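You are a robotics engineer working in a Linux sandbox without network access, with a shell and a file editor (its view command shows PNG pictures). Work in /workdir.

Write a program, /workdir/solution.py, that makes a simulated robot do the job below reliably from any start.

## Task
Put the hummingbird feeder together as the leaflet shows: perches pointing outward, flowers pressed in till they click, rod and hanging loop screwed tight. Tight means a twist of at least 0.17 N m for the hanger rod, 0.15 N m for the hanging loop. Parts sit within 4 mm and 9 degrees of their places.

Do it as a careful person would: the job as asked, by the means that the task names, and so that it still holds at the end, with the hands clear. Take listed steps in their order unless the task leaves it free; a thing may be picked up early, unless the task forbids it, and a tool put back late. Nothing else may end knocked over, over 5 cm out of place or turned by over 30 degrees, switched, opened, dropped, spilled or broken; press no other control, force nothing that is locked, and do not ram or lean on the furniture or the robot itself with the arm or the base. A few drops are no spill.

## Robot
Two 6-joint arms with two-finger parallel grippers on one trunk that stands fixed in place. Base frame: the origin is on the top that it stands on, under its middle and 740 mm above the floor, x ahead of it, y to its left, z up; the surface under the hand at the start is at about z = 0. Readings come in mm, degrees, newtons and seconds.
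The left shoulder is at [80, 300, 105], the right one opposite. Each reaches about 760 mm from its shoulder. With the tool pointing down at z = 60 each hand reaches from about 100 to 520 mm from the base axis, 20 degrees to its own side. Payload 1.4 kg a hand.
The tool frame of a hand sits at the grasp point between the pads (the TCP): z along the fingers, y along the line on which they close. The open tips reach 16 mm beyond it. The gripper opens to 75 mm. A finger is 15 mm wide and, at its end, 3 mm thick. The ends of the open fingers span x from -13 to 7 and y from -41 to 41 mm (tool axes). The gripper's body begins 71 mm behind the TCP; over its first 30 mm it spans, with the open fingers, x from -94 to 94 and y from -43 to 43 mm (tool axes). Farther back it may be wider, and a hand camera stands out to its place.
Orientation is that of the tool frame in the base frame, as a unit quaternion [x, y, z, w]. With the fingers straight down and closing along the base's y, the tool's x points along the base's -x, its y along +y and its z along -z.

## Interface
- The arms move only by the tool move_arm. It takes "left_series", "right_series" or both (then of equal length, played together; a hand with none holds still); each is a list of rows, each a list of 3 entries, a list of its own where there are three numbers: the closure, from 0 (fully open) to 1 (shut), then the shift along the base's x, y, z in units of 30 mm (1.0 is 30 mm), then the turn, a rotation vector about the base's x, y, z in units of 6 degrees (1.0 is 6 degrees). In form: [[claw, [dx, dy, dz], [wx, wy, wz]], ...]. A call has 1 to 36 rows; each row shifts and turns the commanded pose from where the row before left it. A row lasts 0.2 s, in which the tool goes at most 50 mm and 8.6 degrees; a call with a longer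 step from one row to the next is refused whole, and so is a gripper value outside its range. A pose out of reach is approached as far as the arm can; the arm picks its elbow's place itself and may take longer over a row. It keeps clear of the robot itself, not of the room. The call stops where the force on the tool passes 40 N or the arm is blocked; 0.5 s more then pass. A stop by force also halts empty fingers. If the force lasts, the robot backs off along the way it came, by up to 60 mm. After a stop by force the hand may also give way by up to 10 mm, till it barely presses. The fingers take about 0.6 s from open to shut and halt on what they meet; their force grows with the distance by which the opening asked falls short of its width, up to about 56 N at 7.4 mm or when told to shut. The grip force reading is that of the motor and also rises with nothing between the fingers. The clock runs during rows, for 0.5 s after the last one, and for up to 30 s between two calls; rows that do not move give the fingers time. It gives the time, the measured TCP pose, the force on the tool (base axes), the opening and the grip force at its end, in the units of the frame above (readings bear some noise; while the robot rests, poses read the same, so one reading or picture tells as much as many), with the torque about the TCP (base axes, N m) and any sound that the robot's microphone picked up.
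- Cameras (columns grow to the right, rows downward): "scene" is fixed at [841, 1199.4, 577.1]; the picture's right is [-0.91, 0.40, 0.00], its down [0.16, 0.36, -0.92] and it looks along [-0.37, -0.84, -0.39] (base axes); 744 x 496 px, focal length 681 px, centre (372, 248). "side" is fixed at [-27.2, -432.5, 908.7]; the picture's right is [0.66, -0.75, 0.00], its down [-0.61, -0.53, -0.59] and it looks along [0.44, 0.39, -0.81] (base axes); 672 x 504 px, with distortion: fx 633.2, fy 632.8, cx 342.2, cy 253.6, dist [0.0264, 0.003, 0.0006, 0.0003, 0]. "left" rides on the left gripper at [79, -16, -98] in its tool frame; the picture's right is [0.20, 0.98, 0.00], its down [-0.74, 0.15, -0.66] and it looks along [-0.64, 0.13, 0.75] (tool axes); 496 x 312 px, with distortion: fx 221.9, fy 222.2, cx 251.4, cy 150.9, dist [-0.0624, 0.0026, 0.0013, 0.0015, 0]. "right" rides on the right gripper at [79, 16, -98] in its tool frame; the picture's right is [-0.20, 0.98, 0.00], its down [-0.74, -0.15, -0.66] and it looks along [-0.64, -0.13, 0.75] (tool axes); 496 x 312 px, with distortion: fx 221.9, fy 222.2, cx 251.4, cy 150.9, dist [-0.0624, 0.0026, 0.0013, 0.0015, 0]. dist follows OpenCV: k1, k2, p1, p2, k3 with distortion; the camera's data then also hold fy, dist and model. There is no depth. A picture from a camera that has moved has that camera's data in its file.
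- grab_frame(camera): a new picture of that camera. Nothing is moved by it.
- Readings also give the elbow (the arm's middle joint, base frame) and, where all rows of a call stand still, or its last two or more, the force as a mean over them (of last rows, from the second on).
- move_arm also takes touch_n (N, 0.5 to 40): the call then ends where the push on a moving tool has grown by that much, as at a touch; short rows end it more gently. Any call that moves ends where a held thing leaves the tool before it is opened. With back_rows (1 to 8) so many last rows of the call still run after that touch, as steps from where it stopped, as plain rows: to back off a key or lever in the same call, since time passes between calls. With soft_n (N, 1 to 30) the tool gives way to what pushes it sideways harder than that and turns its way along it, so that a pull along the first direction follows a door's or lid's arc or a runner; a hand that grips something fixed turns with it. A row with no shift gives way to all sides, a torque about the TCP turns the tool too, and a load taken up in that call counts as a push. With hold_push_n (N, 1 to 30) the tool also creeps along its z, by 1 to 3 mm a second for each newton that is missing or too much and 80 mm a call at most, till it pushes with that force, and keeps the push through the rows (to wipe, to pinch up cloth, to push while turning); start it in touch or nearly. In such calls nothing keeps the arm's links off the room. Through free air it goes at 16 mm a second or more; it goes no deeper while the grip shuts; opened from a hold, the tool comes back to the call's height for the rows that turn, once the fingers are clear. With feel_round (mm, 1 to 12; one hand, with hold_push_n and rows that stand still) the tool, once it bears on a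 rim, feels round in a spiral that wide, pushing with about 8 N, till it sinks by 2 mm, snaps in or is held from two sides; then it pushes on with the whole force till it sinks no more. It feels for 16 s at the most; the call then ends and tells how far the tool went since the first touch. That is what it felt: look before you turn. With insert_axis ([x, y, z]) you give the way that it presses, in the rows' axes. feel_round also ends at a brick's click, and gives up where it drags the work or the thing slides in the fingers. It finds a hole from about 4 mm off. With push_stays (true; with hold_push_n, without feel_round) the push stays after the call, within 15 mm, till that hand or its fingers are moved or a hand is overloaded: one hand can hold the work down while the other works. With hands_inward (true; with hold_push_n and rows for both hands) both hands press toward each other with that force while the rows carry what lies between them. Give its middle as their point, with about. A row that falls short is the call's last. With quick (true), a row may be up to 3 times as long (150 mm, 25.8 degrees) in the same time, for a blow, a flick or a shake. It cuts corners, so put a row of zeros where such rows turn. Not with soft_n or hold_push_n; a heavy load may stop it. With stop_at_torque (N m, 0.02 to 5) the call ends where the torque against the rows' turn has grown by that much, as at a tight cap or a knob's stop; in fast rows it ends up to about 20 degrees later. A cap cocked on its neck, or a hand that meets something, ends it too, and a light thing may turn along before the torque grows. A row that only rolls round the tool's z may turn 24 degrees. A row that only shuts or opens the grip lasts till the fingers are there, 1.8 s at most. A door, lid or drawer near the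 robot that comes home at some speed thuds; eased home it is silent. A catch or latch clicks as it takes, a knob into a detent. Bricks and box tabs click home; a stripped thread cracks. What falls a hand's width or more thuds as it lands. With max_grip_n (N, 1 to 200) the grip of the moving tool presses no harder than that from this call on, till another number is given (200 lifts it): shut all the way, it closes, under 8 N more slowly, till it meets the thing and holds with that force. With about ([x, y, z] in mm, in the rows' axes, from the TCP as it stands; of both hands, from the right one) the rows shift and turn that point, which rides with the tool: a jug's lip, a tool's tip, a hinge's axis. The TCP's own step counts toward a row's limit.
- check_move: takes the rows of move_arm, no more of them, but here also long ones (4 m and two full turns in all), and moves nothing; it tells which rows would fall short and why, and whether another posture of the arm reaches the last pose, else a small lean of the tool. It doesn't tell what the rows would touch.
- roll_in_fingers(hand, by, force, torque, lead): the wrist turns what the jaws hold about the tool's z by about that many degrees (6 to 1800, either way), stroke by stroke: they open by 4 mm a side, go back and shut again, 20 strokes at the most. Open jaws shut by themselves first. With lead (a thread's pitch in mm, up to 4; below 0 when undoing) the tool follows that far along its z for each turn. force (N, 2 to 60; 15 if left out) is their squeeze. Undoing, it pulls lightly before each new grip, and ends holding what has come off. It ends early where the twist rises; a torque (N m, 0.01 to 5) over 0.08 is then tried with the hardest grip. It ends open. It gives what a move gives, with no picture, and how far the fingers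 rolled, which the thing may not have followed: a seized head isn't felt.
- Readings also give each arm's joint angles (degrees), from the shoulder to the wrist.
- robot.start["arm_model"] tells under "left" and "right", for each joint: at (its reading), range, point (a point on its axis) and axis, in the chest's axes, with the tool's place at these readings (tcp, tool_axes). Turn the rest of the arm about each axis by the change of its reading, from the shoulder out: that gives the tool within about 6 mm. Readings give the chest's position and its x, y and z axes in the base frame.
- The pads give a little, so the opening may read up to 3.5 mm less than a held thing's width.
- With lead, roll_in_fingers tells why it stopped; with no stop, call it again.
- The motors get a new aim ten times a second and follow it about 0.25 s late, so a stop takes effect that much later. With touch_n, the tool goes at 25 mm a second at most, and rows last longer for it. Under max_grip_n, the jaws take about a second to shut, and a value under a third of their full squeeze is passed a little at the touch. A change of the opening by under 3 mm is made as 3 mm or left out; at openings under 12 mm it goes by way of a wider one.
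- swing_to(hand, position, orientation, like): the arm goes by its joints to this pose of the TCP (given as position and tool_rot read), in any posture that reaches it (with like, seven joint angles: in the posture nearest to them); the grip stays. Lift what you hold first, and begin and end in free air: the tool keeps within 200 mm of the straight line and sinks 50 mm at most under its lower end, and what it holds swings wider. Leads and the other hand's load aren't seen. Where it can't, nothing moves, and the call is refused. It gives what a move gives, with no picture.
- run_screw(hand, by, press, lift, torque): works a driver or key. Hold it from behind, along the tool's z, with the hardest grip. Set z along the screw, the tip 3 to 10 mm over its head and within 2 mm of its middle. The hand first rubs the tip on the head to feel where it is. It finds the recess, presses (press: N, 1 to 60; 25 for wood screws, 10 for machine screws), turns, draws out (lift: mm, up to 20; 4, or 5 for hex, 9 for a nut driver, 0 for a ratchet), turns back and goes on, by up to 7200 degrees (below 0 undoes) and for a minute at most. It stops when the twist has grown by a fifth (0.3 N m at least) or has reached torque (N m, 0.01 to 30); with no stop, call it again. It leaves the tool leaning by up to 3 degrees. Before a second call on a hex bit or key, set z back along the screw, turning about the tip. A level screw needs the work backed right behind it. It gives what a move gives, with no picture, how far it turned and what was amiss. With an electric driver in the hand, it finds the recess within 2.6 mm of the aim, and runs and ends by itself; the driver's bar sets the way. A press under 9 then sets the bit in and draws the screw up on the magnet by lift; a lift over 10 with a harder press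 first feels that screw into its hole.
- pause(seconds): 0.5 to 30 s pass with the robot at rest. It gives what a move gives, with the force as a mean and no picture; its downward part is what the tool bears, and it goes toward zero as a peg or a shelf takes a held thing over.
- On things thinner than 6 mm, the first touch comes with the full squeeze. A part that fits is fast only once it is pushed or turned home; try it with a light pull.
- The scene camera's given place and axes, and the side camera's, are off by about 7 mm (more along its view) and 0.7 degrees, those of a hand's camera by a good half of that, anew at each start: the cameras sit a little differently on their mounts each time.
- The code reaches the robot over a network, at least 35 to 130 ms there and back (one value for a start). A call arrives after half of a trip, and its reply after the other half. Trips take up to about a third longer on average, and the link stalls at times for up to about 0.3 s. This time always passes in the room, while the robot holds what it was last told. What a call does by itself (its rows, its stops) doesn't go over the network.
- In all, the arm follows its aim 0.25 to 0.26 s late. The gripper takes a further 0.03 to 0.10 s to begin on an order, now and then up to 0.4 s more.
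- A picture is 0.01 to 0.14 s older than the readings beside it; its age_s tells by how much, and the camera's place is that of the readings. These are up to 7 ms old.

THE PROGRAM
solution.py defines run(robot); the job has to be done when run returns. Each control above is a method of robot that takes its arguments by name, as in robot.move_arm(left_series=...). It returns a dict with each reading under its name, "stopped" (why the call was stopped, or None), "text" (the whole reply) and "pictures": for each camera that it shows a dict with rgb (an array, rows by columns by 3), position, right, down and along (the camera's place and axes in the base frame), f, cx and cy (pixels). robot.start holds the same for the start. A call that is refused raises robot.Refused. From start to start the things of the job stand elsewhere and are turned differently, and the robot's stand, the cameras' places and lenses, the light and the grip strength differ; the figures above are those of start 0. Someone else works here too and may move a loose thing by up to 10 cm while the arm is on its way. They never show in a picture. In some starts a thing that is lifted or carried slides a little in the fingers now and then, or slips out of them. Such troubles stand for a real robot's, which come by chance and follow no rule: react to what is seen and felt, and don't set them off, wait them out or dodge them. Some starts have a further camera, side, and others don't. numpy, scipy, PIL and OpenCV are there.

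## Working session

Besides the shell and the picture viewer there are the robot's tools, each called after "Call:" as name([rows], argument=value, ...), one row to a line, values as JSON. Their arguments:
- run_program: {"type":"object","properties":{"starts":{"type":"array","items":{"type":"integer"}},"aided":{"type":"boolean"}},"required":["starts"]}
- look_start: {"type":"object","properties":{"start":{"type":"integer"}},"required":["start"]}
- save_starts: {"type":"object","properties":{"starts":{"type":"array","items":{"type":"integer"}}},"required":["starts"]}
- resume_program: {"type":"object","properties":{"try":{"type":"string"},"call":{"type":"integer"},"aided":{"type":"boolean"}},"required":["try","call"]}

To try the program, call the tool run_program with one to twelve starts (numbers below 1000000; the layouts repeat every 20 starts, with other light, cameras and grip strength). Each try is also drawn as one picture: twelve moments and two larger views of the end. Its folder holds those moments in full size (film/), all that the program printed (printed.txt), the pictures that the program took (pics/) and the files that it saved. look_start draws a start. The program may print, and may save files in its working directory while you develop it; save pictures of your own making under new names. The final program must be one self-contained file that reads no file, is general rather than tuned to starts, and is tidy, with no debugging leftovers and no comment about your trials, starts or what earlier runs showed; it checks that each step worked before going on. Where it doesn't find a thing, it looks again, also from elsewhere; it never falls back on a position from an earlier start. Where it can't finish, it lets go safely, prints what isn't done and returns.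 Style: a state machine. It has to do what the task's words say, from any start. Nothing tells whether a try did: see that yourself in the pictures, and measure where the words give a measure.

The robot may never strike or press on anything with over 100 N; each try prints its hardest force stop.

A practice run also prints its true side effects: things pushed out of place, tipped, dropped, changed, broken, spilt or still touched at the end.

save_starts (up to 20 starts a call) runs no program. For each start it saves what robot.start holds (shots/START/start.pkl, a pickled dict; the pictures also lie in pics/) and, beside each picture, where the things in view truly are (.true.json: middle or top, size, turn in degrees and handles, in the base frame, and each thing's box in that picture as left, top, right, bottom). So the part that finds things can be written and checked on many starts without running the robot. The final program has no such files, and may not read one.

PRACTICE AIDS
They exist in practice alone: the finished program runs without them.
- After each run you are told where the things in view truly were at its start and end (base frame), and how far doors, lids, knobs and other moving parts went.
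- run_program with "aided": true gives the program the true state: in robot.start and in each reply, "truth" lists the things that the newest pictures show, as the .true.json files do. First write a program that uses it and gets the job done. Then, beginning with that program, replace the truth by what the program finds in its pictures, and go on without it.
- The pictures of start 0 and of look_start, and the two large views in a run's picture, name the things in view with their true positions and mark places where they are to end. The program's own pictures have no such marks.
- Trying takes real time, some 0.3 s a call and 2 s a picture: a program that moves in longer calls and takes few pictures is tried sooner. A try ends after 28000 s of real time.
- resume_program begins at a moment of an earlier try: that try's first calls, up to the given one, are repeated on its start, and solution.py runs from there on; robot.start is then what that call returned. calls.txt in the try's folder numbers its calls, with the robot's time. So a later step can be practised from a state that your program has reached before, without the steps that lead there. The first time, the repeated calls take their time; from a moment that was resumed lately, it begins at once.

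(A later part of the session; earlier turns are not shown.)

```bash
cd /workdir && grep -n "" runs/073_start365/log.txt | sed -n 1,5p; grep -n -B40 -A25 "passed its" runs/073_start365/log.txt | cut -c1-220 | head -120
```

```text
1:begin call 0 t 0
2:   grip 75 -> 75.1 g 0.0
3:   grip 75 -> 75.1 g 0.0
4:find_basin call 4 t 4
5:calibrate_arms call 33 t 85
429-   grip 75 -> 75.1 g 0.1
430-   grip 75 -> 75.1 g 0.2
431-search call 406 t 874
432-take_stock call 413 t 893
433-  stock [] leads []
434-choose_part call 413 t 893
435-  plan flower [141.  -4.  10.] [0.63 0.12 0.76] right mount w 30 cost 2.2 tilts 17 22 to [386.  10.  31.]
436-approach call 413 t 893
437-   grip 75 -> 75.1 g 0.1
438-    fit flower v[417] s 0.78 seen 190 d [-0.   0.6  0.9  1.5 -1.1 -2.7]
439-grasp call 417 t 910
440-   grip 42 -> 42.2 g 0.0
441-   line err [ 0.2 -0.4  0.2] F [ 0.4 -0.3  1.1] 
442-    fit flower v[420, 417] s 0.86 seen 430 d [ 0.2  2.5 -0.8  4.3 -1.2 -2.4]
443-   line err [ 0.6 -0.7 -0.9] F [1.4 2.2 0.1] 
444-   grip 0 -> 30.3 g 55.4
445-   line err [ 0.1 -1.6 -2.2] F [ 0.4 -0.  -1.8] 
446-    fit flower v[424] s 0.89 seen 208 d [ 0.1  0.2 -0.5 -1.   1.1  2.2]
447-line_up call 424 t 920
448-    fit asm v[426] s 0.82 seen 1400 d [ 1.5 -1.1 -0.1 -0.4 -0.2 -0. ]
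449-    fit asm v[426] s 0.91 seen 664 d [-0.2 -0.2 -0.1 -0.   0.  -0.2]
450-    fit flower v[426] s 0.73 seen 222 d [ 0.7 -1.1  4.  -0.5  2.7  0.9]
451-   rel [ 0.5  2.9 30.7] [ 2.2 -2.4  1. ] miss [-3.8 -4.1]
452-enter call 426 t 924
453-   hover miss [-0.2  0.3] n 428  h 15.3
454-    fit asm v[429] s 0.79 seen 1395 d [-1.3  1.5  0.1  0.4 -0.   0.2]
455-    fit asm v[429] s 0.88 seen 658 d [-0.1 -0.2 -0.1 -0.   0.   0.1]
456-    fit flower v[429] s 0.83 seen 221 d [-0.  -0.2  0.2 -0.3 -0.2  0.2]
457-   rel [-1.7 -0.3 15.4] [-0.2  0.2 -0.1] miss [ 1.  -1.6]
458-   hover miss [-0.1 -0. ] n 431  h 15.1
459-    fit asm v[432] s 0.83 seen 1364 d [-0.  -0.6  0.3  0.1  0.1  0.1]
460-    fit asm v[432] s 0.88 seen 634 d [-0.1 -0.2 -0.2 -0.   0.   0. ]
461-    fit flower v[432] s 0.78 seen 225 d [ 0.1  0.1  0.1  0.8 -0.2 -0. ]
462-   rel [ 0.5 -1.2 14.9] [-0.9 -0.2  0.1] miss [0.  0.6]
463-   nod to 34.7 at 36.1 F [ 0.2 -0.4  0.9]  h 5.0
464-push_home call 433 t 936
465-   line err [ 0.9 -0.1  4.5] F [-0.4  0.6  4.1]  h 4.6
466-   press 3 F [-0.1 -1.   2.4]  h 5.4
467-   press 9 F [ 1.  -0.5  8. ]  h 5.2
468-   press 16 F [ 1.6 -0.2 15.3]  h 6.0
469:  STOP stopped in row 5 (right hand): the force on the tool passed its limit at 40 N (the readings are from ([0.3, 0.0, 3.8], [-0.02, 0.13, -0.01], [59.0, 32.3, 0.0, 84.9, 54.9, 112.3, -93.0])
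470:  TROUBLE the right arm was stopped: stopped in row 5 (right hand): the force on the tool passed its limit at 40 N (the readings are from after the stop); the commanded pose is now the measured one
471-recover call 438 t 944
472-   press -0.0 F [ 0.7 -1.1 -0.6] 
473-   press -0.0 F [-0.2 -1.3  0.2] 
474-line_up call 442 t 951
475-lay_down call 442 t 951
476-    fit flower v[445] s 0.84 seen 228 d [ 0.4 -0.7 -0.6 -2.8 -1.4  0.4]
477-   line err [2.1 1.1 0.9] F [-0.3  0.4  1.1] 
478-   nod to 0.0 at 2.2 F [-1.2 -1.3  2.2] 
479-   grip 54 -> 54.4 g 0.1
480-  truth [194.0, -103.0, 11.0] -60.0 0 mine [ 192.1 -105.4   12.6] 
481-stand_back call 449 t 972
482-   grip 75 -> 75.1 g 0.1
483-   grip 75 -> 75.1 g 0.1
484-search call 452 t 979
485-take_stock call 459 t 1000
486-  stock [] leads []
487-choose_part call 459 t 1000
488-  plan flower [ 193. -103.   10.] [ 0. -0.  1.] right mount w 30 cost 1.8 tilts 14 15 to [386.  10.  31.]
489-approach call 459 t 1000
490-   grip 75 -> 75.1 g 0.1
491-    fit flower v[463] s 0.85 seen 199 d [ 0.2 -1.3  0.2 -7.3 -3.2 -0.2]
492-grasp call 463 t 1013
493-   grip 42 -> 42.2 g 0.1
494-   line err [0.7 0.2 1. ] F [-0.2  0.3  0.8] 
495-    fit flower v[466, 463] s 0.79 seen 420 d [ 0.4 -0.5  0.4 -5.1 -1.4  0.2]
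```

```bash
cd /workdir && cat src/p90_job.py
```

```text
# ---------------------------------------------------------------- the job
WANTED = [(COVER, 1), (FLOWER, 4), (MOAT, 1), (ROD, 1), (LOOP, 1), (PERCH, 4)]   # the plainest colours first
WHOLE_TABLE = on_table(10, TABLE[10::10, 10::10]).reshape(-1, 3)
PATIENCE, MOST_STATES = 12, 900   # setbacks in a row without a part gained; states in all
AMPLE, TIGHT, BARELY_TIGHT = 0.4, 0.27, 0.19   # N m: the twist aimed at; what will do; what will do if the pads keep slipping
IDLE_TWIST = 0.06                              # what the motors' friction adds to the reading


class Job:
    """The state machine: each state does one step, checks it and returns the next state."""

    def __init__(self, robot):
        self.robot = robot
        self.arms = [Arm(robot, name) for name in SIDES]
        self.world = World(self.arms)
        self.world.things = [Thing(kind, np.eye(4)) for kind in (UNSEEN_PARTS, UNSEEN_ROD, UNSEEN_LEAFLET)]
        self.feeder = self.move = self.seat = self.stroke = self.lost = None
        self.views, self.leads = [], []   # views that still show how things lie; spots worth a closer look
        self.taps = []                    # by how much the part seemed too high whenever it met the rim of its socket
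        self.missed = None                # where a part was last given up for lost
        self.mute = 0                     # flowers that would not click, however they were pressed
        self.calibrated = self.sited = self.astray = self.watched = self.home = self.inspected = False
        self.rounds = self.searches = self.setbacks = self.tries = self.presses = self.turned = self.stalls = self.draws = 0

    def run(self):
        state = self.begin
        for _ in range(MOST_STATES):
            try:
                state = state()
            except (Trouble, self.robot.Refused) as trouble:
                print(f"{state.__name__}: {trouble}")
                self.setbacks += 1
                state = self.recover
            if state is None or self.setbacks > PATIENCE:
                break
        self.stand_down()

    @property
    def step(self):
        return self.feeder.steps_left()[0]

    @property
    def clicks(self):
        return sum(arm.clicks for arm in self.arms)

    @property
    def unclicked(self):
        return len(self.feeder.parts(FLOWER)) - self.clicks

    def decide(self):
        if self.feeder is None:
            return self.find_basin
        if not self.calibrated:
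            return self.calibrate_arms
        if self.astray:
            return self.find_feeder_again
        if self.lost:
            return self.stand_back
        if any(arm.load for arm in self.arms):
            return self.line_up if self.move.mounts else self.lay_down
        if any(len(self.world.all(kind)) < count for kind, count in WANTED):
            return self.search
        if not self.sited:
            return self.choose_site
        self.feeder.unclicked = self.unclicked - self.mute
        if not self.feeder.steps_left():
            return None if self.inspected else self.inspect
        if self.feeder.slack(self.step):
            return self.take_thread if self.step.thread else self.press_flower
        return self.choose_part

    # ------------------------------------------------------------ looking
    def look_from(self, arm, postures):
        self.world.park(self.world.other(arm))
        views = []
        for q in postures:
            self.world.go(arm, q)
            views.append(self.world.look(arm))
        return views

    def survey(self, spots, count):
        """Views down on some spots of the table, by each arm that is near enough."""
        self.rounds += 1
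        views = []
        for arm in self.arms:
            near = spots[np.linalg.norm(spots[:, :2] - arm.foot, axis=1) < 660]
            if len(near):
                self.world.park(self.world.other(arm))
                views += self.look_from(arm, lookouts(self.world, arm, near, count, self.rounds))
        return views

    def close_looks(self, point, count, arm=None, near=190, far=270):
        """Views of a point from different sides."""
        self.rounds += 1
        arm = arm or min(self.arms, key=lambda arm: norm(point[:2] - arm.foot) + 1000 * bool(arm.load))
        self.world.park(self.world.other(arm))
        Q = vantages(self.world, arm, point, near, far, seed=self.rounds)
        Q = Q if len(Q) > 10 else vantages(self.world, arm, point, near, far + 200, 3000, seed=self.rounds)
        return self.look_from(arm, handy(arm, Q, point, count) if len(Q) else [])

    def begin(self):
        for arm in self.arms:
            arm.resync()
            arm.grip(WIDEST)
        return self.decide

    def find_basin(self):
        self.views += self.survey(WHOLE_TABLE, 6)
        for arm in self.arms:
            own = [view for view in self.views if view.arm is arm]
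            arm.white = np.median([view.own_white() for view in own], 0) if own else None
            for view in own:
                view.balance(arm.white)
        T = find_basin(self.views, BASIN.mesh)
        if T is None:
            raise Trouble("the basin is not in sight")
        self.feeder = Feeder(self.world, self.world.add(BASIN, T, []))
        return self.decide

    def calibrate_arms(self):
        """Looks at the basin from all round and learns from that where hands and cameras truly are."""
        basin = self.feeder.basin
        self.rounds += 1
        for arm in reversed(self.arms):
            self.world.park(self.world.other(arm))
            Q = vantages(self.world, arm, basin.centre, 200, 340, 2000, 30, seed=self.rounds)
            self.views += self.look_from(arm, varied(Q, arm.q, 8) if len(Q) else [])
        fingers = {arm: fit_fingers(arm, self.views) for arm in self.arms}
        for _ in range(2):
            seen = [(view, sight_basin(view, BASIN.mesh, basin.T)) for view in self.views]
            sightings = [Sighting(view, basin, found) for view, found in seen if found.score > 0.55 and found.seen > 150]
            if min(sum(s.arm is arm for s in sightings) for arm in self.arms) < 5 or np.median(calibrate(self.arms, sightings, fingers)) > 4:
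                self.world.drop(BASIN)
                self.feeder, self.views = None, []
                raise Trouble("the views of the basin do not agree")
            for view in self.views:
                self.world.frame(view)
        self.calibrated = True
        self.world.explain(self.views)
        return self.take_stock

    def take_stock(self):
        """Finds in the views what has not been found yet."""
        world, self.leads = self.world, []
        for kind, probes, turns in FURNISHINGS:
            if not world.all(kind):
                score, T = find_furnishing(self.views, kind, probes, turns)
                if score > 0.2:
                    views = best_views(self.views, apply(T, kind.centre * (1, 1, 0.3)), 8)
                    world.add(kind, fit(views, kind.mesh, T, spread((6, 6, 0.01), (0.01, 0.01, 3))).T, self.views)
        for kind, count in WANTED:
            doubtful = find_parts(world, self.views, kind, count - len(world.all(kind)), np.interp(self.searches, (1, 5), (0.66, 0.5)))
            self.leads += doubtful[:count - len(world.all(kind))]
        for unseen, found in ((UNSEEN_LEAFLET, world.all(LEAFLET)), (UNSEEN_ROD, world.all(ROD)), (UNSEEN_PARTS, self.decide() != self.search)):
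            if found:
                world.drop(unseen)
        return self.decide

    def search(self):
        """Looks again for missing parts: closely where they may be, and now and then over the whole table."""
        self.searches += 1
        self.setbacks += self.searches > 3
        if self.leads and self.searches % 3:
            views = [view for spot in self.leads for view in self.close_looks(np.r_[spot[:2], 10], 3)]
        else:
            views = self.survey(WHOLE_TABLE, 6)
        self.world.explain(views, (BASIN, COVER) if self.sited else ())
        self.views = (self.views + views)[-40:] if self.searches % 4 else views
        return self.take_stock

    def lose(self, thing, spot):
        """Notes that a thing is not where it was taken to be, so that it is looked for round a spot."""
        self.views, self.leads, self.searches = [], [spot], 0
        if thing is self.feeder.basin:
            self.astray = True
        else:
            self.lost = thing

    def stand_back(self):
        """Takes the hands away from a lost part. Unless it has fallen right into its seat, they keep out of where it may be."""
        thing = self.lost
        with contextlib.suppress(Trouble):
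            for arm in self.arms:
                self.world.park(arm)
                arm.grip(WIDEST)
            if thing.place is not None:
                views = self.close_looks(thing.centre, 3, self.move.arm)
                self.feeder.sight(views)
                found, off = self.sight_mounted(thing, views)
                if off < 1 and found.score > 0.55:
                    self.lost = None
                    return self.check_part
        self.world.things.remove(thing)
        self.world.things += [Thing(kind, np.eye(4)) for kind in [UNSEEN_PARTS] + [UNSEEN_ROD] * (thing.kind is ROD)]
        self.lost = None
        return self.decide

    def sight_feeder(self, views, others=None, doubt=4.0):
        if not self.feeder.sight(views, others, doubt):
            self.lose(self.feeder.basin, self.feeder.basin.centre)
            raise Trouble("the feeder is not where it was")

    def find_feeder_again(self):
        feeder, middle = self.feeder, self.feeder.basin.centre
        self.searches += 1
        views = self.close_looks(middle, 3, None, 300, 380) if self.searches % 3 else self.survey(WHOLE_TABLE, 4)
        T = find_basin(views, feeder.mesh(), heading(feeder.T[:3, 0]))
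        if T is None:
            raise Trouble("the feeder is not in sight")
        feeder.move_to(T)
        self.astray = not feeder.sight(best_views(views, feeder.basin.centre, 3))
        self.sited &= norm(feeder.basin.centre - middle) < 20 or len(feeder.parts(ROD)) > 0
        return self.decide

    # ------------------------------------------------------------ choosing
    def layouts(self, thing):
        """Ways to put a thing down, as poses and prices; the better sort first."""
        if thing is self.feeder.basin:
            yield basin_sites(self.world, thing, self.feeder.parts())
            return
        if thing.kind is self.step.kind:
            yield or_dropped(*handy_layouts(self.world, thing, self.feeder.goals(self.step), self.step.rise))
        yield or_dropped(*turned_layouts(self.world, thing))

    def plan_laying(self, thing):
        moves = (plan_move(self.world, thing, *layouts, firm=False) for layouts in self.layouts(thing))
        return next((move for move in moves if move.cost < np.inf), Move())

    def choose_site(self):
        """The feeder is built where both hands reach all of it."""
        self.move = self.plan_laying(self.feeder.basin)
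        self.sited = self.move.cost == np.inf or gap(self.move.goal, self.feeder.T)[0] < 1
        return self.decide if self.sited else self.approach

    def choose_part(self):
        """Takes the handiest part for the step; if none can go straight on, one is laid better, or what is in its way."""
        world, step = self.world, self.step
        loose = self.feeder.loose(step.kind)
        self.move = handiest(plan_move(world, thing, self.feeder.goals(step), rise=step.rise) for thing in loose)
        self.move.mounts, self.seat, self.watched, self.tries, self.taps = self.move.cost < np.inf, None, False, 0, []
        if not self.move.mounts:
            self.move = handiest(map(self.plan_laying, loose))
        if self.move.cost == np.inf:
            near = [thing for kind, _ in WANTED for thing in self.feeder.loose(kind)
                    if any(0 < norm(thing.centre - part.centre) < kind.size + 60 for part in loose)]
            self.move = handiest(map(self.plan_laying, near))
        if self.move.cost == np.inf:
            world.failed = []
            self.lose(loose[0], loose[0].centre)
            raise Trouble(f"there is no way to take the {step.kind.name}")
        return self.approach

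    # ------------------------------------------------------------ taking
    def give_up_taking(self, why):
        thing = self.move.thing
        self.world.failed.append(thing.T @ self.move.tool)
        self.lose(thing, thing.centre)
        raise Trouble(why)

    def sight_part(self, thing, views):
        """Corrects the pose of a thing that lies on the table; gives it up for lost if it is not there."""
        if thing is self.feeder.basin:
            there = self.feeder.sight(views)
        else:
            found = refit(views, thing, self.world.meshes_near(thing.centre, 120, [thing]))
            found_again = self.missed is not None and norm(self.missed - thing.centre) < 6
            there = found.score > (0.3 if found_again else 0.62)
            thing.T = settled(thing.kind, found.T) if there and found.score > 0.5 else thing.T
        if not there:
            self.missed = thing.centre
            self.give_up_taking(f"the {thing.kind.name} is not as it was seen")

    def approach(self):
        world, move = self.world, self.move
        arm, thing, before = move.arm, move.thing, move.thing.T
        Q = arm.reach(np.array([moved(thing.T @ move.tool, height * UP) for height in (65, 50, LIFT)]))
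        q = Q[np.argmax(arm.room(Q) > 2)]
        wide = world.clearance(arm, q[None], hand_balls(arm.side, WIDEST), other=False)[0] > 10
        world.park(world.other(arm))
        arm.grip(WIDEST if wide else move.grip.width + SLACK)
        self.views = self.look_from(arm, [q])
        self.sight_part(thing, self.views)
        same = (np.array(gap(before @ move.tool, thing.T @ move.tool)) < (15, 25)).all()
        return self.grasp if same and taking_costs(world, arm, thing, move.grip, move.tool[None])[0] < np.inf else self.decide

    def grasp(self):
        world, move = self.world, self.move
        arm, thing, grip = move.arm, move.thing, move.grip
        arm.grip(grip.width + SLACK)
        arm.line(moved(thing.T @ move.tool, 20 * UP))
        self.sight_part(thing, [world.look(arm)] + self.views)
        self.views, self.missed, T = [], None, thing.T @ move.tool
        tip = apply(inv(move.tool), grip.spot)
        arm.line(T, 4)
        if apply(arm.pose, tip)[2] > apply(T, tip)[2] + 1.2:
            arm.nod(tip, apply(T, tip)[2])
        arm.grip(0, grip.squeeze)
        if not fits(arm.width, grip.width):
            self.give_up_taking(f"the fingers did not close on the {thing.kind.name} as they should")
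        arm.load, arm.hold = thing, grip.squared(inv(arm.pose) @ thing.T)
        arm.line(moved(T, LIFT * UP), 5, push=np.r_[0, 0, BASIN_WEIGHT * (thing.kind is BASIN), 0, 0, 0])
        self.sight_load(arm, world.look(arm))
        return self.decide
< truncated lines 304-389 >
...rld.other(arm), q)
            self.watched, self.taps = True, []

    def line_up(self):
        step, arm = self.step, self.move.arm
        tools = self.feeder.goals(step) @ inv(arm.hold)
        prices = np.array([gap(T, arm.pose)[1] / 200 for T in tools])
        k = cheapest_end(self.world, arm, arm.load, shift(z=2) @ tools, prices, self.move.grip, step.rise)[1]
        self.tries += 1
        if k is None or self.tries > 5:
            self.world.failed.append(arm.load.T @ self.move.tool)
            self.move.mounts = False
            return self.lay_down
        self.seat = self.feeder.seats(step)[k]
        if not self.watched or gap(tools[k], arm.pose)[1] > 10:
            self.world.park(self.world.other(arm))
            self.watched = False
        self.world.go(arm, moved(tools[k], step.rise * UP))
        self.measure(arm, 4)
        if gap(tools[k], self.goal() @ inv(arm.hold))[1] > 6:
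            return self.line_up
        if not self.watched and (self.taps or step.kind in (MOAT, LOOP)):
            self.post_watcher(arm)
            self.measure(arm, 2)
        return self.enter

    def aim_off(self, arm):
        """How far beside the socket to aim. A picture leaves distances in doubt, and the height of a tap on the rim tells them."""
        sight = unit(apply(arm.pose, arm.hold[:3, 3]) - apply(arm.pose, arm.mount[:3, 3]))
        error = np.clip(sum(self.taps) / (len(self.taps) + 0.2) / sight[2], -3, 3) * sight * (1, 1, 0) * (not self.watched)
        k = max(len(self.taps) - 1, 0)
        return error + rz(heading(sight)) @ (0.8 * np.cos(2.4 * k), 0.4 * np.sin(2.4 * k), 0) * k ** 0.5

    def enter(self):
        """Sets the part's end into the mouth of its socket."""
        step, arm = self.step, self.move.arm
        off = self.aim_off(arm)
        for _ in range(3):
            arm.hover(moved(self.goal(step.touch), off) @ inv(arm.hold), arm.hold[:3, 3], step.lead + 4)
            self.measure(arm, 1.5)
            if norm(arm.miss(arm.hold[:3, 3], self.goal(step.touch)[:3, 3] + off)) < 0.9 or self.height(arm) < step.touch + 0.5:
                break
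        arm.nod(arm.hold[:3, 3], self.goal(step.touch - 7)[2, 3])
        if -3.5 < self.height(arm) - step.touch < -1.5:
            arm.stir(5, 6)
        if self.height(arm) - step.touch < -3.5:
            return self.push_home
        self.measure(arm, 1.5)
        self.taps.append(self.height(arm) - step.touch)
        arm.line(moved(arm.pose, (step.lead + 10) * UP), 4)
        return self.enter if len(self.taps) % (4 if self.watched else 2) else self.line_up

    def push_home(self):
        step, arm, clicks = self.step, self.move.arm, self.clicks
        arm.line(moved(arm.pose, -self.height(arm) * UP), 2.5, free=False)
        arm.press(3)
        for force in (9, 16) if step.kind is FLOWER else ():
            if self.clicks <= clicks:
                arm.press(force, 4)
        for radius in (4, 7):
            if self.height(arm) > min(0.4 * step.touch, 5.5) and self.clicks <= clicks:
                arm.stir(radius, 8)
        if step.kind is LOOP:
            self.measure(arm, 1.5)
        aside = norm((arm.pose @ arm.hold - self.goal())[:2, 3])
        if self.clicks <= clicks and not (-2.5 < self.height(arm) < min(0.55 * step.touch, 6.5) and aside < 6.5):
            raise Trouble(f"the {step.kind.name} did not go home")
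        self.feeder.attach(arm.load, inv(self.feeder.T) @ self.goal())
        self.let_go(arm, self.move.grip.width, step.rise)
        return self.check_part

    def press_flower(self):
        """While a click is missing, the flowers are pressed in turn with the tips of the shut fingers, the newest one first."""
        world, grip, clicks = self.world, FIRM_GRIPS[FLOWER][0], self.clicks
        flowers = sorted(self.feeder.parts(FLOWER), key=lambda flower: flower is not self.move.thing)
        if self.presses > 2 * len(flowers):
            self.mute, self.presses = self.mute + 1, 0
            return self.decide
        flower, self.presses = flowers[self.presses % len(flowers)], self.presses + 1
        tools = moved(flower.T, 2 * UP) @ grip.tools
        ways = [(*cheapest_end(world, arm, flower, tools, np.array([sum(gap(T, arm.pose)) / 100 for T in tools]), grip, 25), arm) for arm in self.arms]
        _, k, arm = min(ways, key=lambda way: way[0])
        if k is None:
            raise Trouble("no hand gets at the flower")
        world.park(world.other(arm))
        arm.grip(grip.width + 8)
        world.go(arm, moved(tools[k], 25 * UP))
        self.feeder.sight([world.look(arm)], doubt=2)
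        arm.grip(0, 10)
        top = apply(flower.T, (0, 0, 22))
        arm.hover(moved(tools[k], top - apply(tools[k], FINGERTIP)), FINGERTIP, 5, 0.8)
        arm.nod(FINGERTIP, top[2] - 3)
        for force in (10, 16, 22, 28, 33):
            if self.clicks <= clicks:
                arm.press(force, 4)
        arm.press(0)
        arm.line(moved(arm.pose, 30 * UP), 5)
        arm.grip(grip.width + 8)
        if self.clicks > clicks:
            self.presses = 0
        return self.decide

    def sight_mounted(self, thing, views):
        """Fits a mounted part afresh; gives the fit, and how far that is off its place as a share of what is allowed."""
        found = fit(views, thing.kind.mesh, thing.T, spread(2, 5), self.feeder.mesh([thing]).at(self.feeder.T))
        tilt = gap(found.T, thing.T)[1] if thing.kind is PERCH else angle_between(found.T[:3, 2], UP) / DEG
        return found, max(norm(apply(found.T, thing.kind.centre) - thing.centre) / 3.5, tilt / 8)

    def confirm(self, thing, views, arm=None):
        """Makes sure that a mounted part sits in its place, by a closer look if need be. If it does not, it counts as loose again."""
        found, off = self.sight_mounted(thing, views)
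        if off < 1 and found.score > 0.55:
            return
        views = self.close_looks(thing.centre, 3, arm)
        self.sight_feeder(views)
        found, off = self.sight_mounted(thing, views)
        if off < 1.5 and found.score > 0.35:
            return
        if found.score > 0.55:
            thing.T = found.T
        else:
            self.lose(thing, thing.centre)
        thing.place, thing.tight = None, False
        raise Trouble(f"the {thing.kind.name} does not sit in its place")

    def check_part(self):
        """A flower that has clicked is in its place; anything else has to be seen there."""
        arm, thing = self.move.arm, self.move.thing
        views = [self.world.look(arm)]
        self.feeder.sight(views)
        if thing.kind is FLOWER:
            self.feeder.sight_cover(views)
        if thing.kind is not FLOWER or self.unclicked > 0:
            self.confirm(thing, views, arm)
        print(f"{thing.kind.name} {len(self.feeder.parts(thing.kind))} is on")
        self.setbacks = self.tries = self.turned = self.stalls = self.draws = 0
        self.world.failed = []
        return self.decide

    # ------------------------------------------------------------ screwing
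    def hub(self):
        return apply(self.feeder.T, (0, 0, self.step.thread.height))

    def facing(self):
        """The heading of the part that is being screwed on, if it is a flat one."""
        return heading(self.feeder.parts(LOOP)[0].T[:3, 0]) if self.step.kind is LOOP else None

    def take_thread(self):
        """Brings an open hand round the part, where it has a long stroke before it."""
        world, thread, facing = self.world, self.step.thread, self.facing()
        strokes = plan_strokes(world, self.hub(), thread)
        if not strokes:
            raise Trouble(f"no hand can turn the {self.step.kind.name}")
        self.stroke = max(strokes, key=lambda stroke: min(stroke.room(facing if self.home else None), 170 * DEG)
                          + stroke.tool[2, 2] * -0.8 + 0.2 * (stroke.arm is self.move.arm))
        arm, start = self.stroke.arm, self.stroke.start(facing)
        world.park(world.other(arm))
        arm.grip(thread.opening)
        self.sight_feeder(self.look_from(arm, [self.stroke.at(self.hub(), start)[0] @ shift(z=-35)]))
        arm.line(self.stroke.at(self.hub(), start)[0], 5)
        return self.tighten if self.home else self.screw

    def swing(self, to, down=0.0, step=7.5, **how):
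        """Leads the hand round the feeder's axis to a heading."""
        stroke = self.stroke
        headings = np.linspace(stroke.now(), to, int(abs(to - stroke.now()) / (step * DEG)) + 2)[1:]
        stroke.arm.follow(stroke.arm.reach(stroke.at(self.hub() - down * UP, headings)), **how)

    def run_up(self):
        """Leads the open hand back and a little forward again, so that the joints' friction won't pass for torque. Gives its heading."""
        start = min(self.stroke.start(self.facing()), self.stroke.first - 6 * DEG)
        self.swing(start + 6 * DEG, still=0)
        self.swing(start)
        return start

    def twist(self, to, limit, **how):
        """Turns the part in the fingers; tells whether its torque reached a limit."""
        try:
            self.swing(to, free=False, stop_at_torque=limit, **how)
        except Trouble as trouble:
            if "torque" not in str(trouble):
                raise
            return True
        return False

    def grip_thread(self, squeeze):
        self.stroke.arm.grip(0, squeeze)
        if self.stroke.arm.width < self.step.thread.width - 3.5:
            raise Trouble(f"the fingers missed the {self.step.kind.name}")

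    def note_turn(self, facing):
        """Books where the part that is being screwed on has got to."""
        step = self.step
        sunk = step.thread.travel if self.home else min(self.turned, step.thread.travel)
        self.feeder.attach(self.feeder.parts(step.kind)[0], pose(rz(facing - heading(self.feeder.T[:3, 0])), step.seats[0][:3, 3] - sunk * UP))

    def screw(self):
        """One stroke. A stall shows that the thread is home if it comes when it is due, or again and again."""
        kind, thread, stroke, arm = self.step.kind, self.step.thread, self.stroke, self.stroke.arm
        self.grip_thread(thread.squeeze)
        start = stroke.now()
        stalled = arm.width > thread.width + 4 or self.twist(stroke.last, 0.12, down=0.4)
        self.turned, self.stalls = self.turned + (start - stroke.now()) / (2 * np.pi), (self.stalls + 1) * stalled
        self.home = stalled and (self.turned > thread.turns or self.stalls > 2)
        self.note_turn(stroke.now())
        if self.turned > 2 * thread.travel + 4:
            raise Trouble(f"the {kind.name} does not come home")
        arm.grip(thread.opening)
        if not stalled:
            self.swing(stroke.start(self.facing()))
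        elif not self.home:
            self.run_up()
        view = self.world.look(arm)
        self.feeder.sight([view], doubt=1.5)
        if self.home and kind is LOOP:
            loop = self.feeder.parts(LOOP)[0]
            fits = [fit([view], LOOP.mesh, loop.T @ pose(rz(turn * DEG)), spread(1, (1, 1, 15)), reach=4) for turn in (0, 20, 40)]
            self.note_turn(heading(max(fits, key=lambda found: found.score).T[:3, 0]))
            if stroke.room(self.facing()) < 45 * DEG:
                self.back_off(arm)
                return self.take_thread
        return self.tighten if self.home else self.screw

    def tighten(self):
        """Presses the feeder down so that it stays, and draws the thread up bit by bit till the twist is ample or the pads slip."""
        thread, stroke, arm = self.step.thread, self.stroke, self.stroke.arm
        thing, start = self.feeder.parts(self.step.kind)[0], self.run_up()
        self.grip_thread(200)
        arm.press(thread.press)
        twist = 0.0
        for to in np.arange(start, max(start - thread.draw * DEG, stroke.last), -6 * DEG)[1:]:
            if twist < AMPLE:
                twist = max(twist, AMPLE if self.twist(to, AMPLE, step=2, still=0) else arm.felt[5] - IDLE_TWIST)
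        arm.press(0)
        self.home = twist > 0.1
        self.turned, self.draws = self.turned + (start - stroke.now()) / (2 * np.pi), self.draws + self.home
        self.note_turn(stroke.now())
        arm.grip(thread.opening)
        self.back_off(arm)
        if twist > TIGHT or (self.draws > 3 and twist > BARELY_TIGHT):
            print(f"{thing.kind.name} is tight, at about {twist:.2f} N m")
            thing.tight, self.home, self.setbacks = True, False, 0
        elif self.draws > 5:
            raise Trouble(f"the {thing.kind.name} does not get tight")
        return self.decide

    def inspect(self):
        """A last look at the perches, which a hand might have brushed out of their places."""
        views = self.close_looks(apply(self.feeder.T, (0, 0, 50)), 3, None, 280, 360)
        self.feeder.sight(views)
        for thing in self.feeder.parts(PERCH):
            self.confirm(thing, views)
        self.inspected = True
        return self.decide

    # ------------------------------------------------------------ when something has gone wrong
    def back_off(self, arm):
        """Takes a hand away from whatever it is close to."""
        if self.world.clearance(arm, arm.q[None], arm.balls(), other=False)[0] < 12:
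            arm.follow(self.world.way_out(arm, arm.width, 50)[1])

    def recover(self):
        """Stops pushing, notes what has been dropped, and brings the hands into free air."""
        self.watched = False
        for arm in self.arms:
            if arm.load and arm.width < self.move.grip.width / 2:
                if self.move.mounts and self.seat is not None and norm((arm.pose - self.goal())[:2, 3]) < 70:
                    self.feeder.attach(arm.load, inv(self.feeder.T) @ self.goal())
                self.lose(arm.load, arm.pose[:3, 3])
                arm.load = None
            with contextlib.suppress(Trouble):
                arm.press(-BASIN_WEIGHT * (arm.load is not None and arm.load.kind is BASIN))
            with contextlib.suppress(Trouble):
                if not arm.load and arm.closure == 1:
                    arm.grip(min(arm.width + SLACK, WIDEST))
                self.back_off(arm)
            arm.resync()
        return self.decide

    def stand_down(self):
        """Lets go safely, takes the hands clear and tells what is not done."""
        for action in [self.lay_down] * any(arm.load for arm in self.arms) + [self.recover] * bool(self.setbacks) + [
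                lambda arm=arm: self.world.park(arm) for arm in self.arms]:
            try:
                action()
            except (Trouble, self.robot.Refused) as trouble:
                print(f"standing down: {trouble}")
        if self.lost:
            self.world.things.remove(self.lost)
        left = [step.kind.name for step in (self.feeder.steps_left() if self.feeder else STEPS)] + ["a flower has not clicked"] * self.mute
        print("not done: " + ", ".join(left) if left else "the feeder is together")


def run(robot):
    Job(robot).run()
```

```bash
cd /workdir && ls runs | tail -12; for r in runs/073_*; do echo $r; cat $r/printed.txt | tail -8; done
```

```text
072_start341
072_start342
072_start344
072_start345
072_start346
072_start349
073_start347
073_start348
073_start350
073_start351
073_start352
073_start365
runs/073_start347
flower 3 is on
flower 4 is on
rod 1 is on
rod is tight, at about 0.41 N m
moat 1 is on
loop 1 is on
loop is tight, at about 0.32 N m
the feeder is together
runs/073_start348
flower 3 is on
flower 4 is on
rod 1 is on
rod is tight, at about 0.42 N m
moat 1 is on
loop 1 is on
loop is tight, at about 0.40 N m
the feeder is together
runs/073_start350
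flower 3 is on
flower 4 is on
rod 1 is on
rod is tight, at about 0.35 N m
moat 1 is on
loop 1 is on
loop is tight, at about 0.42 N m
the feeder is together
runs/073_start351
flower 4 is on
approach: the rod is not as it was seen
rod 1 is on
rod is tight, at about 0.48 N m
moat 1 is on
loop 1 is on
loop is tight, at about 0.40 N m
the feeder is together
runs/073_start352
flower 3 is on
flower 4 is on
rod 1 is on
rod is tight, at about 0.45 N m
moat 1 is on
loop 1 is on
loop is tight, at about 0.41 N m
the feeder is together
runs/073_start365
push_home: the right arm was stopped: stopped in row 5 (right hand): the force on the tool passed its limit at 40 N (the readings are from after the stop); the commanded pose is now the measured one
flower 4 is on
rod 1 is on
rod is tight, at about 0.37 N m
moat 1 is on
loop 1 is on
loop is tight, at about 0.45 N m
the feeder is together
```

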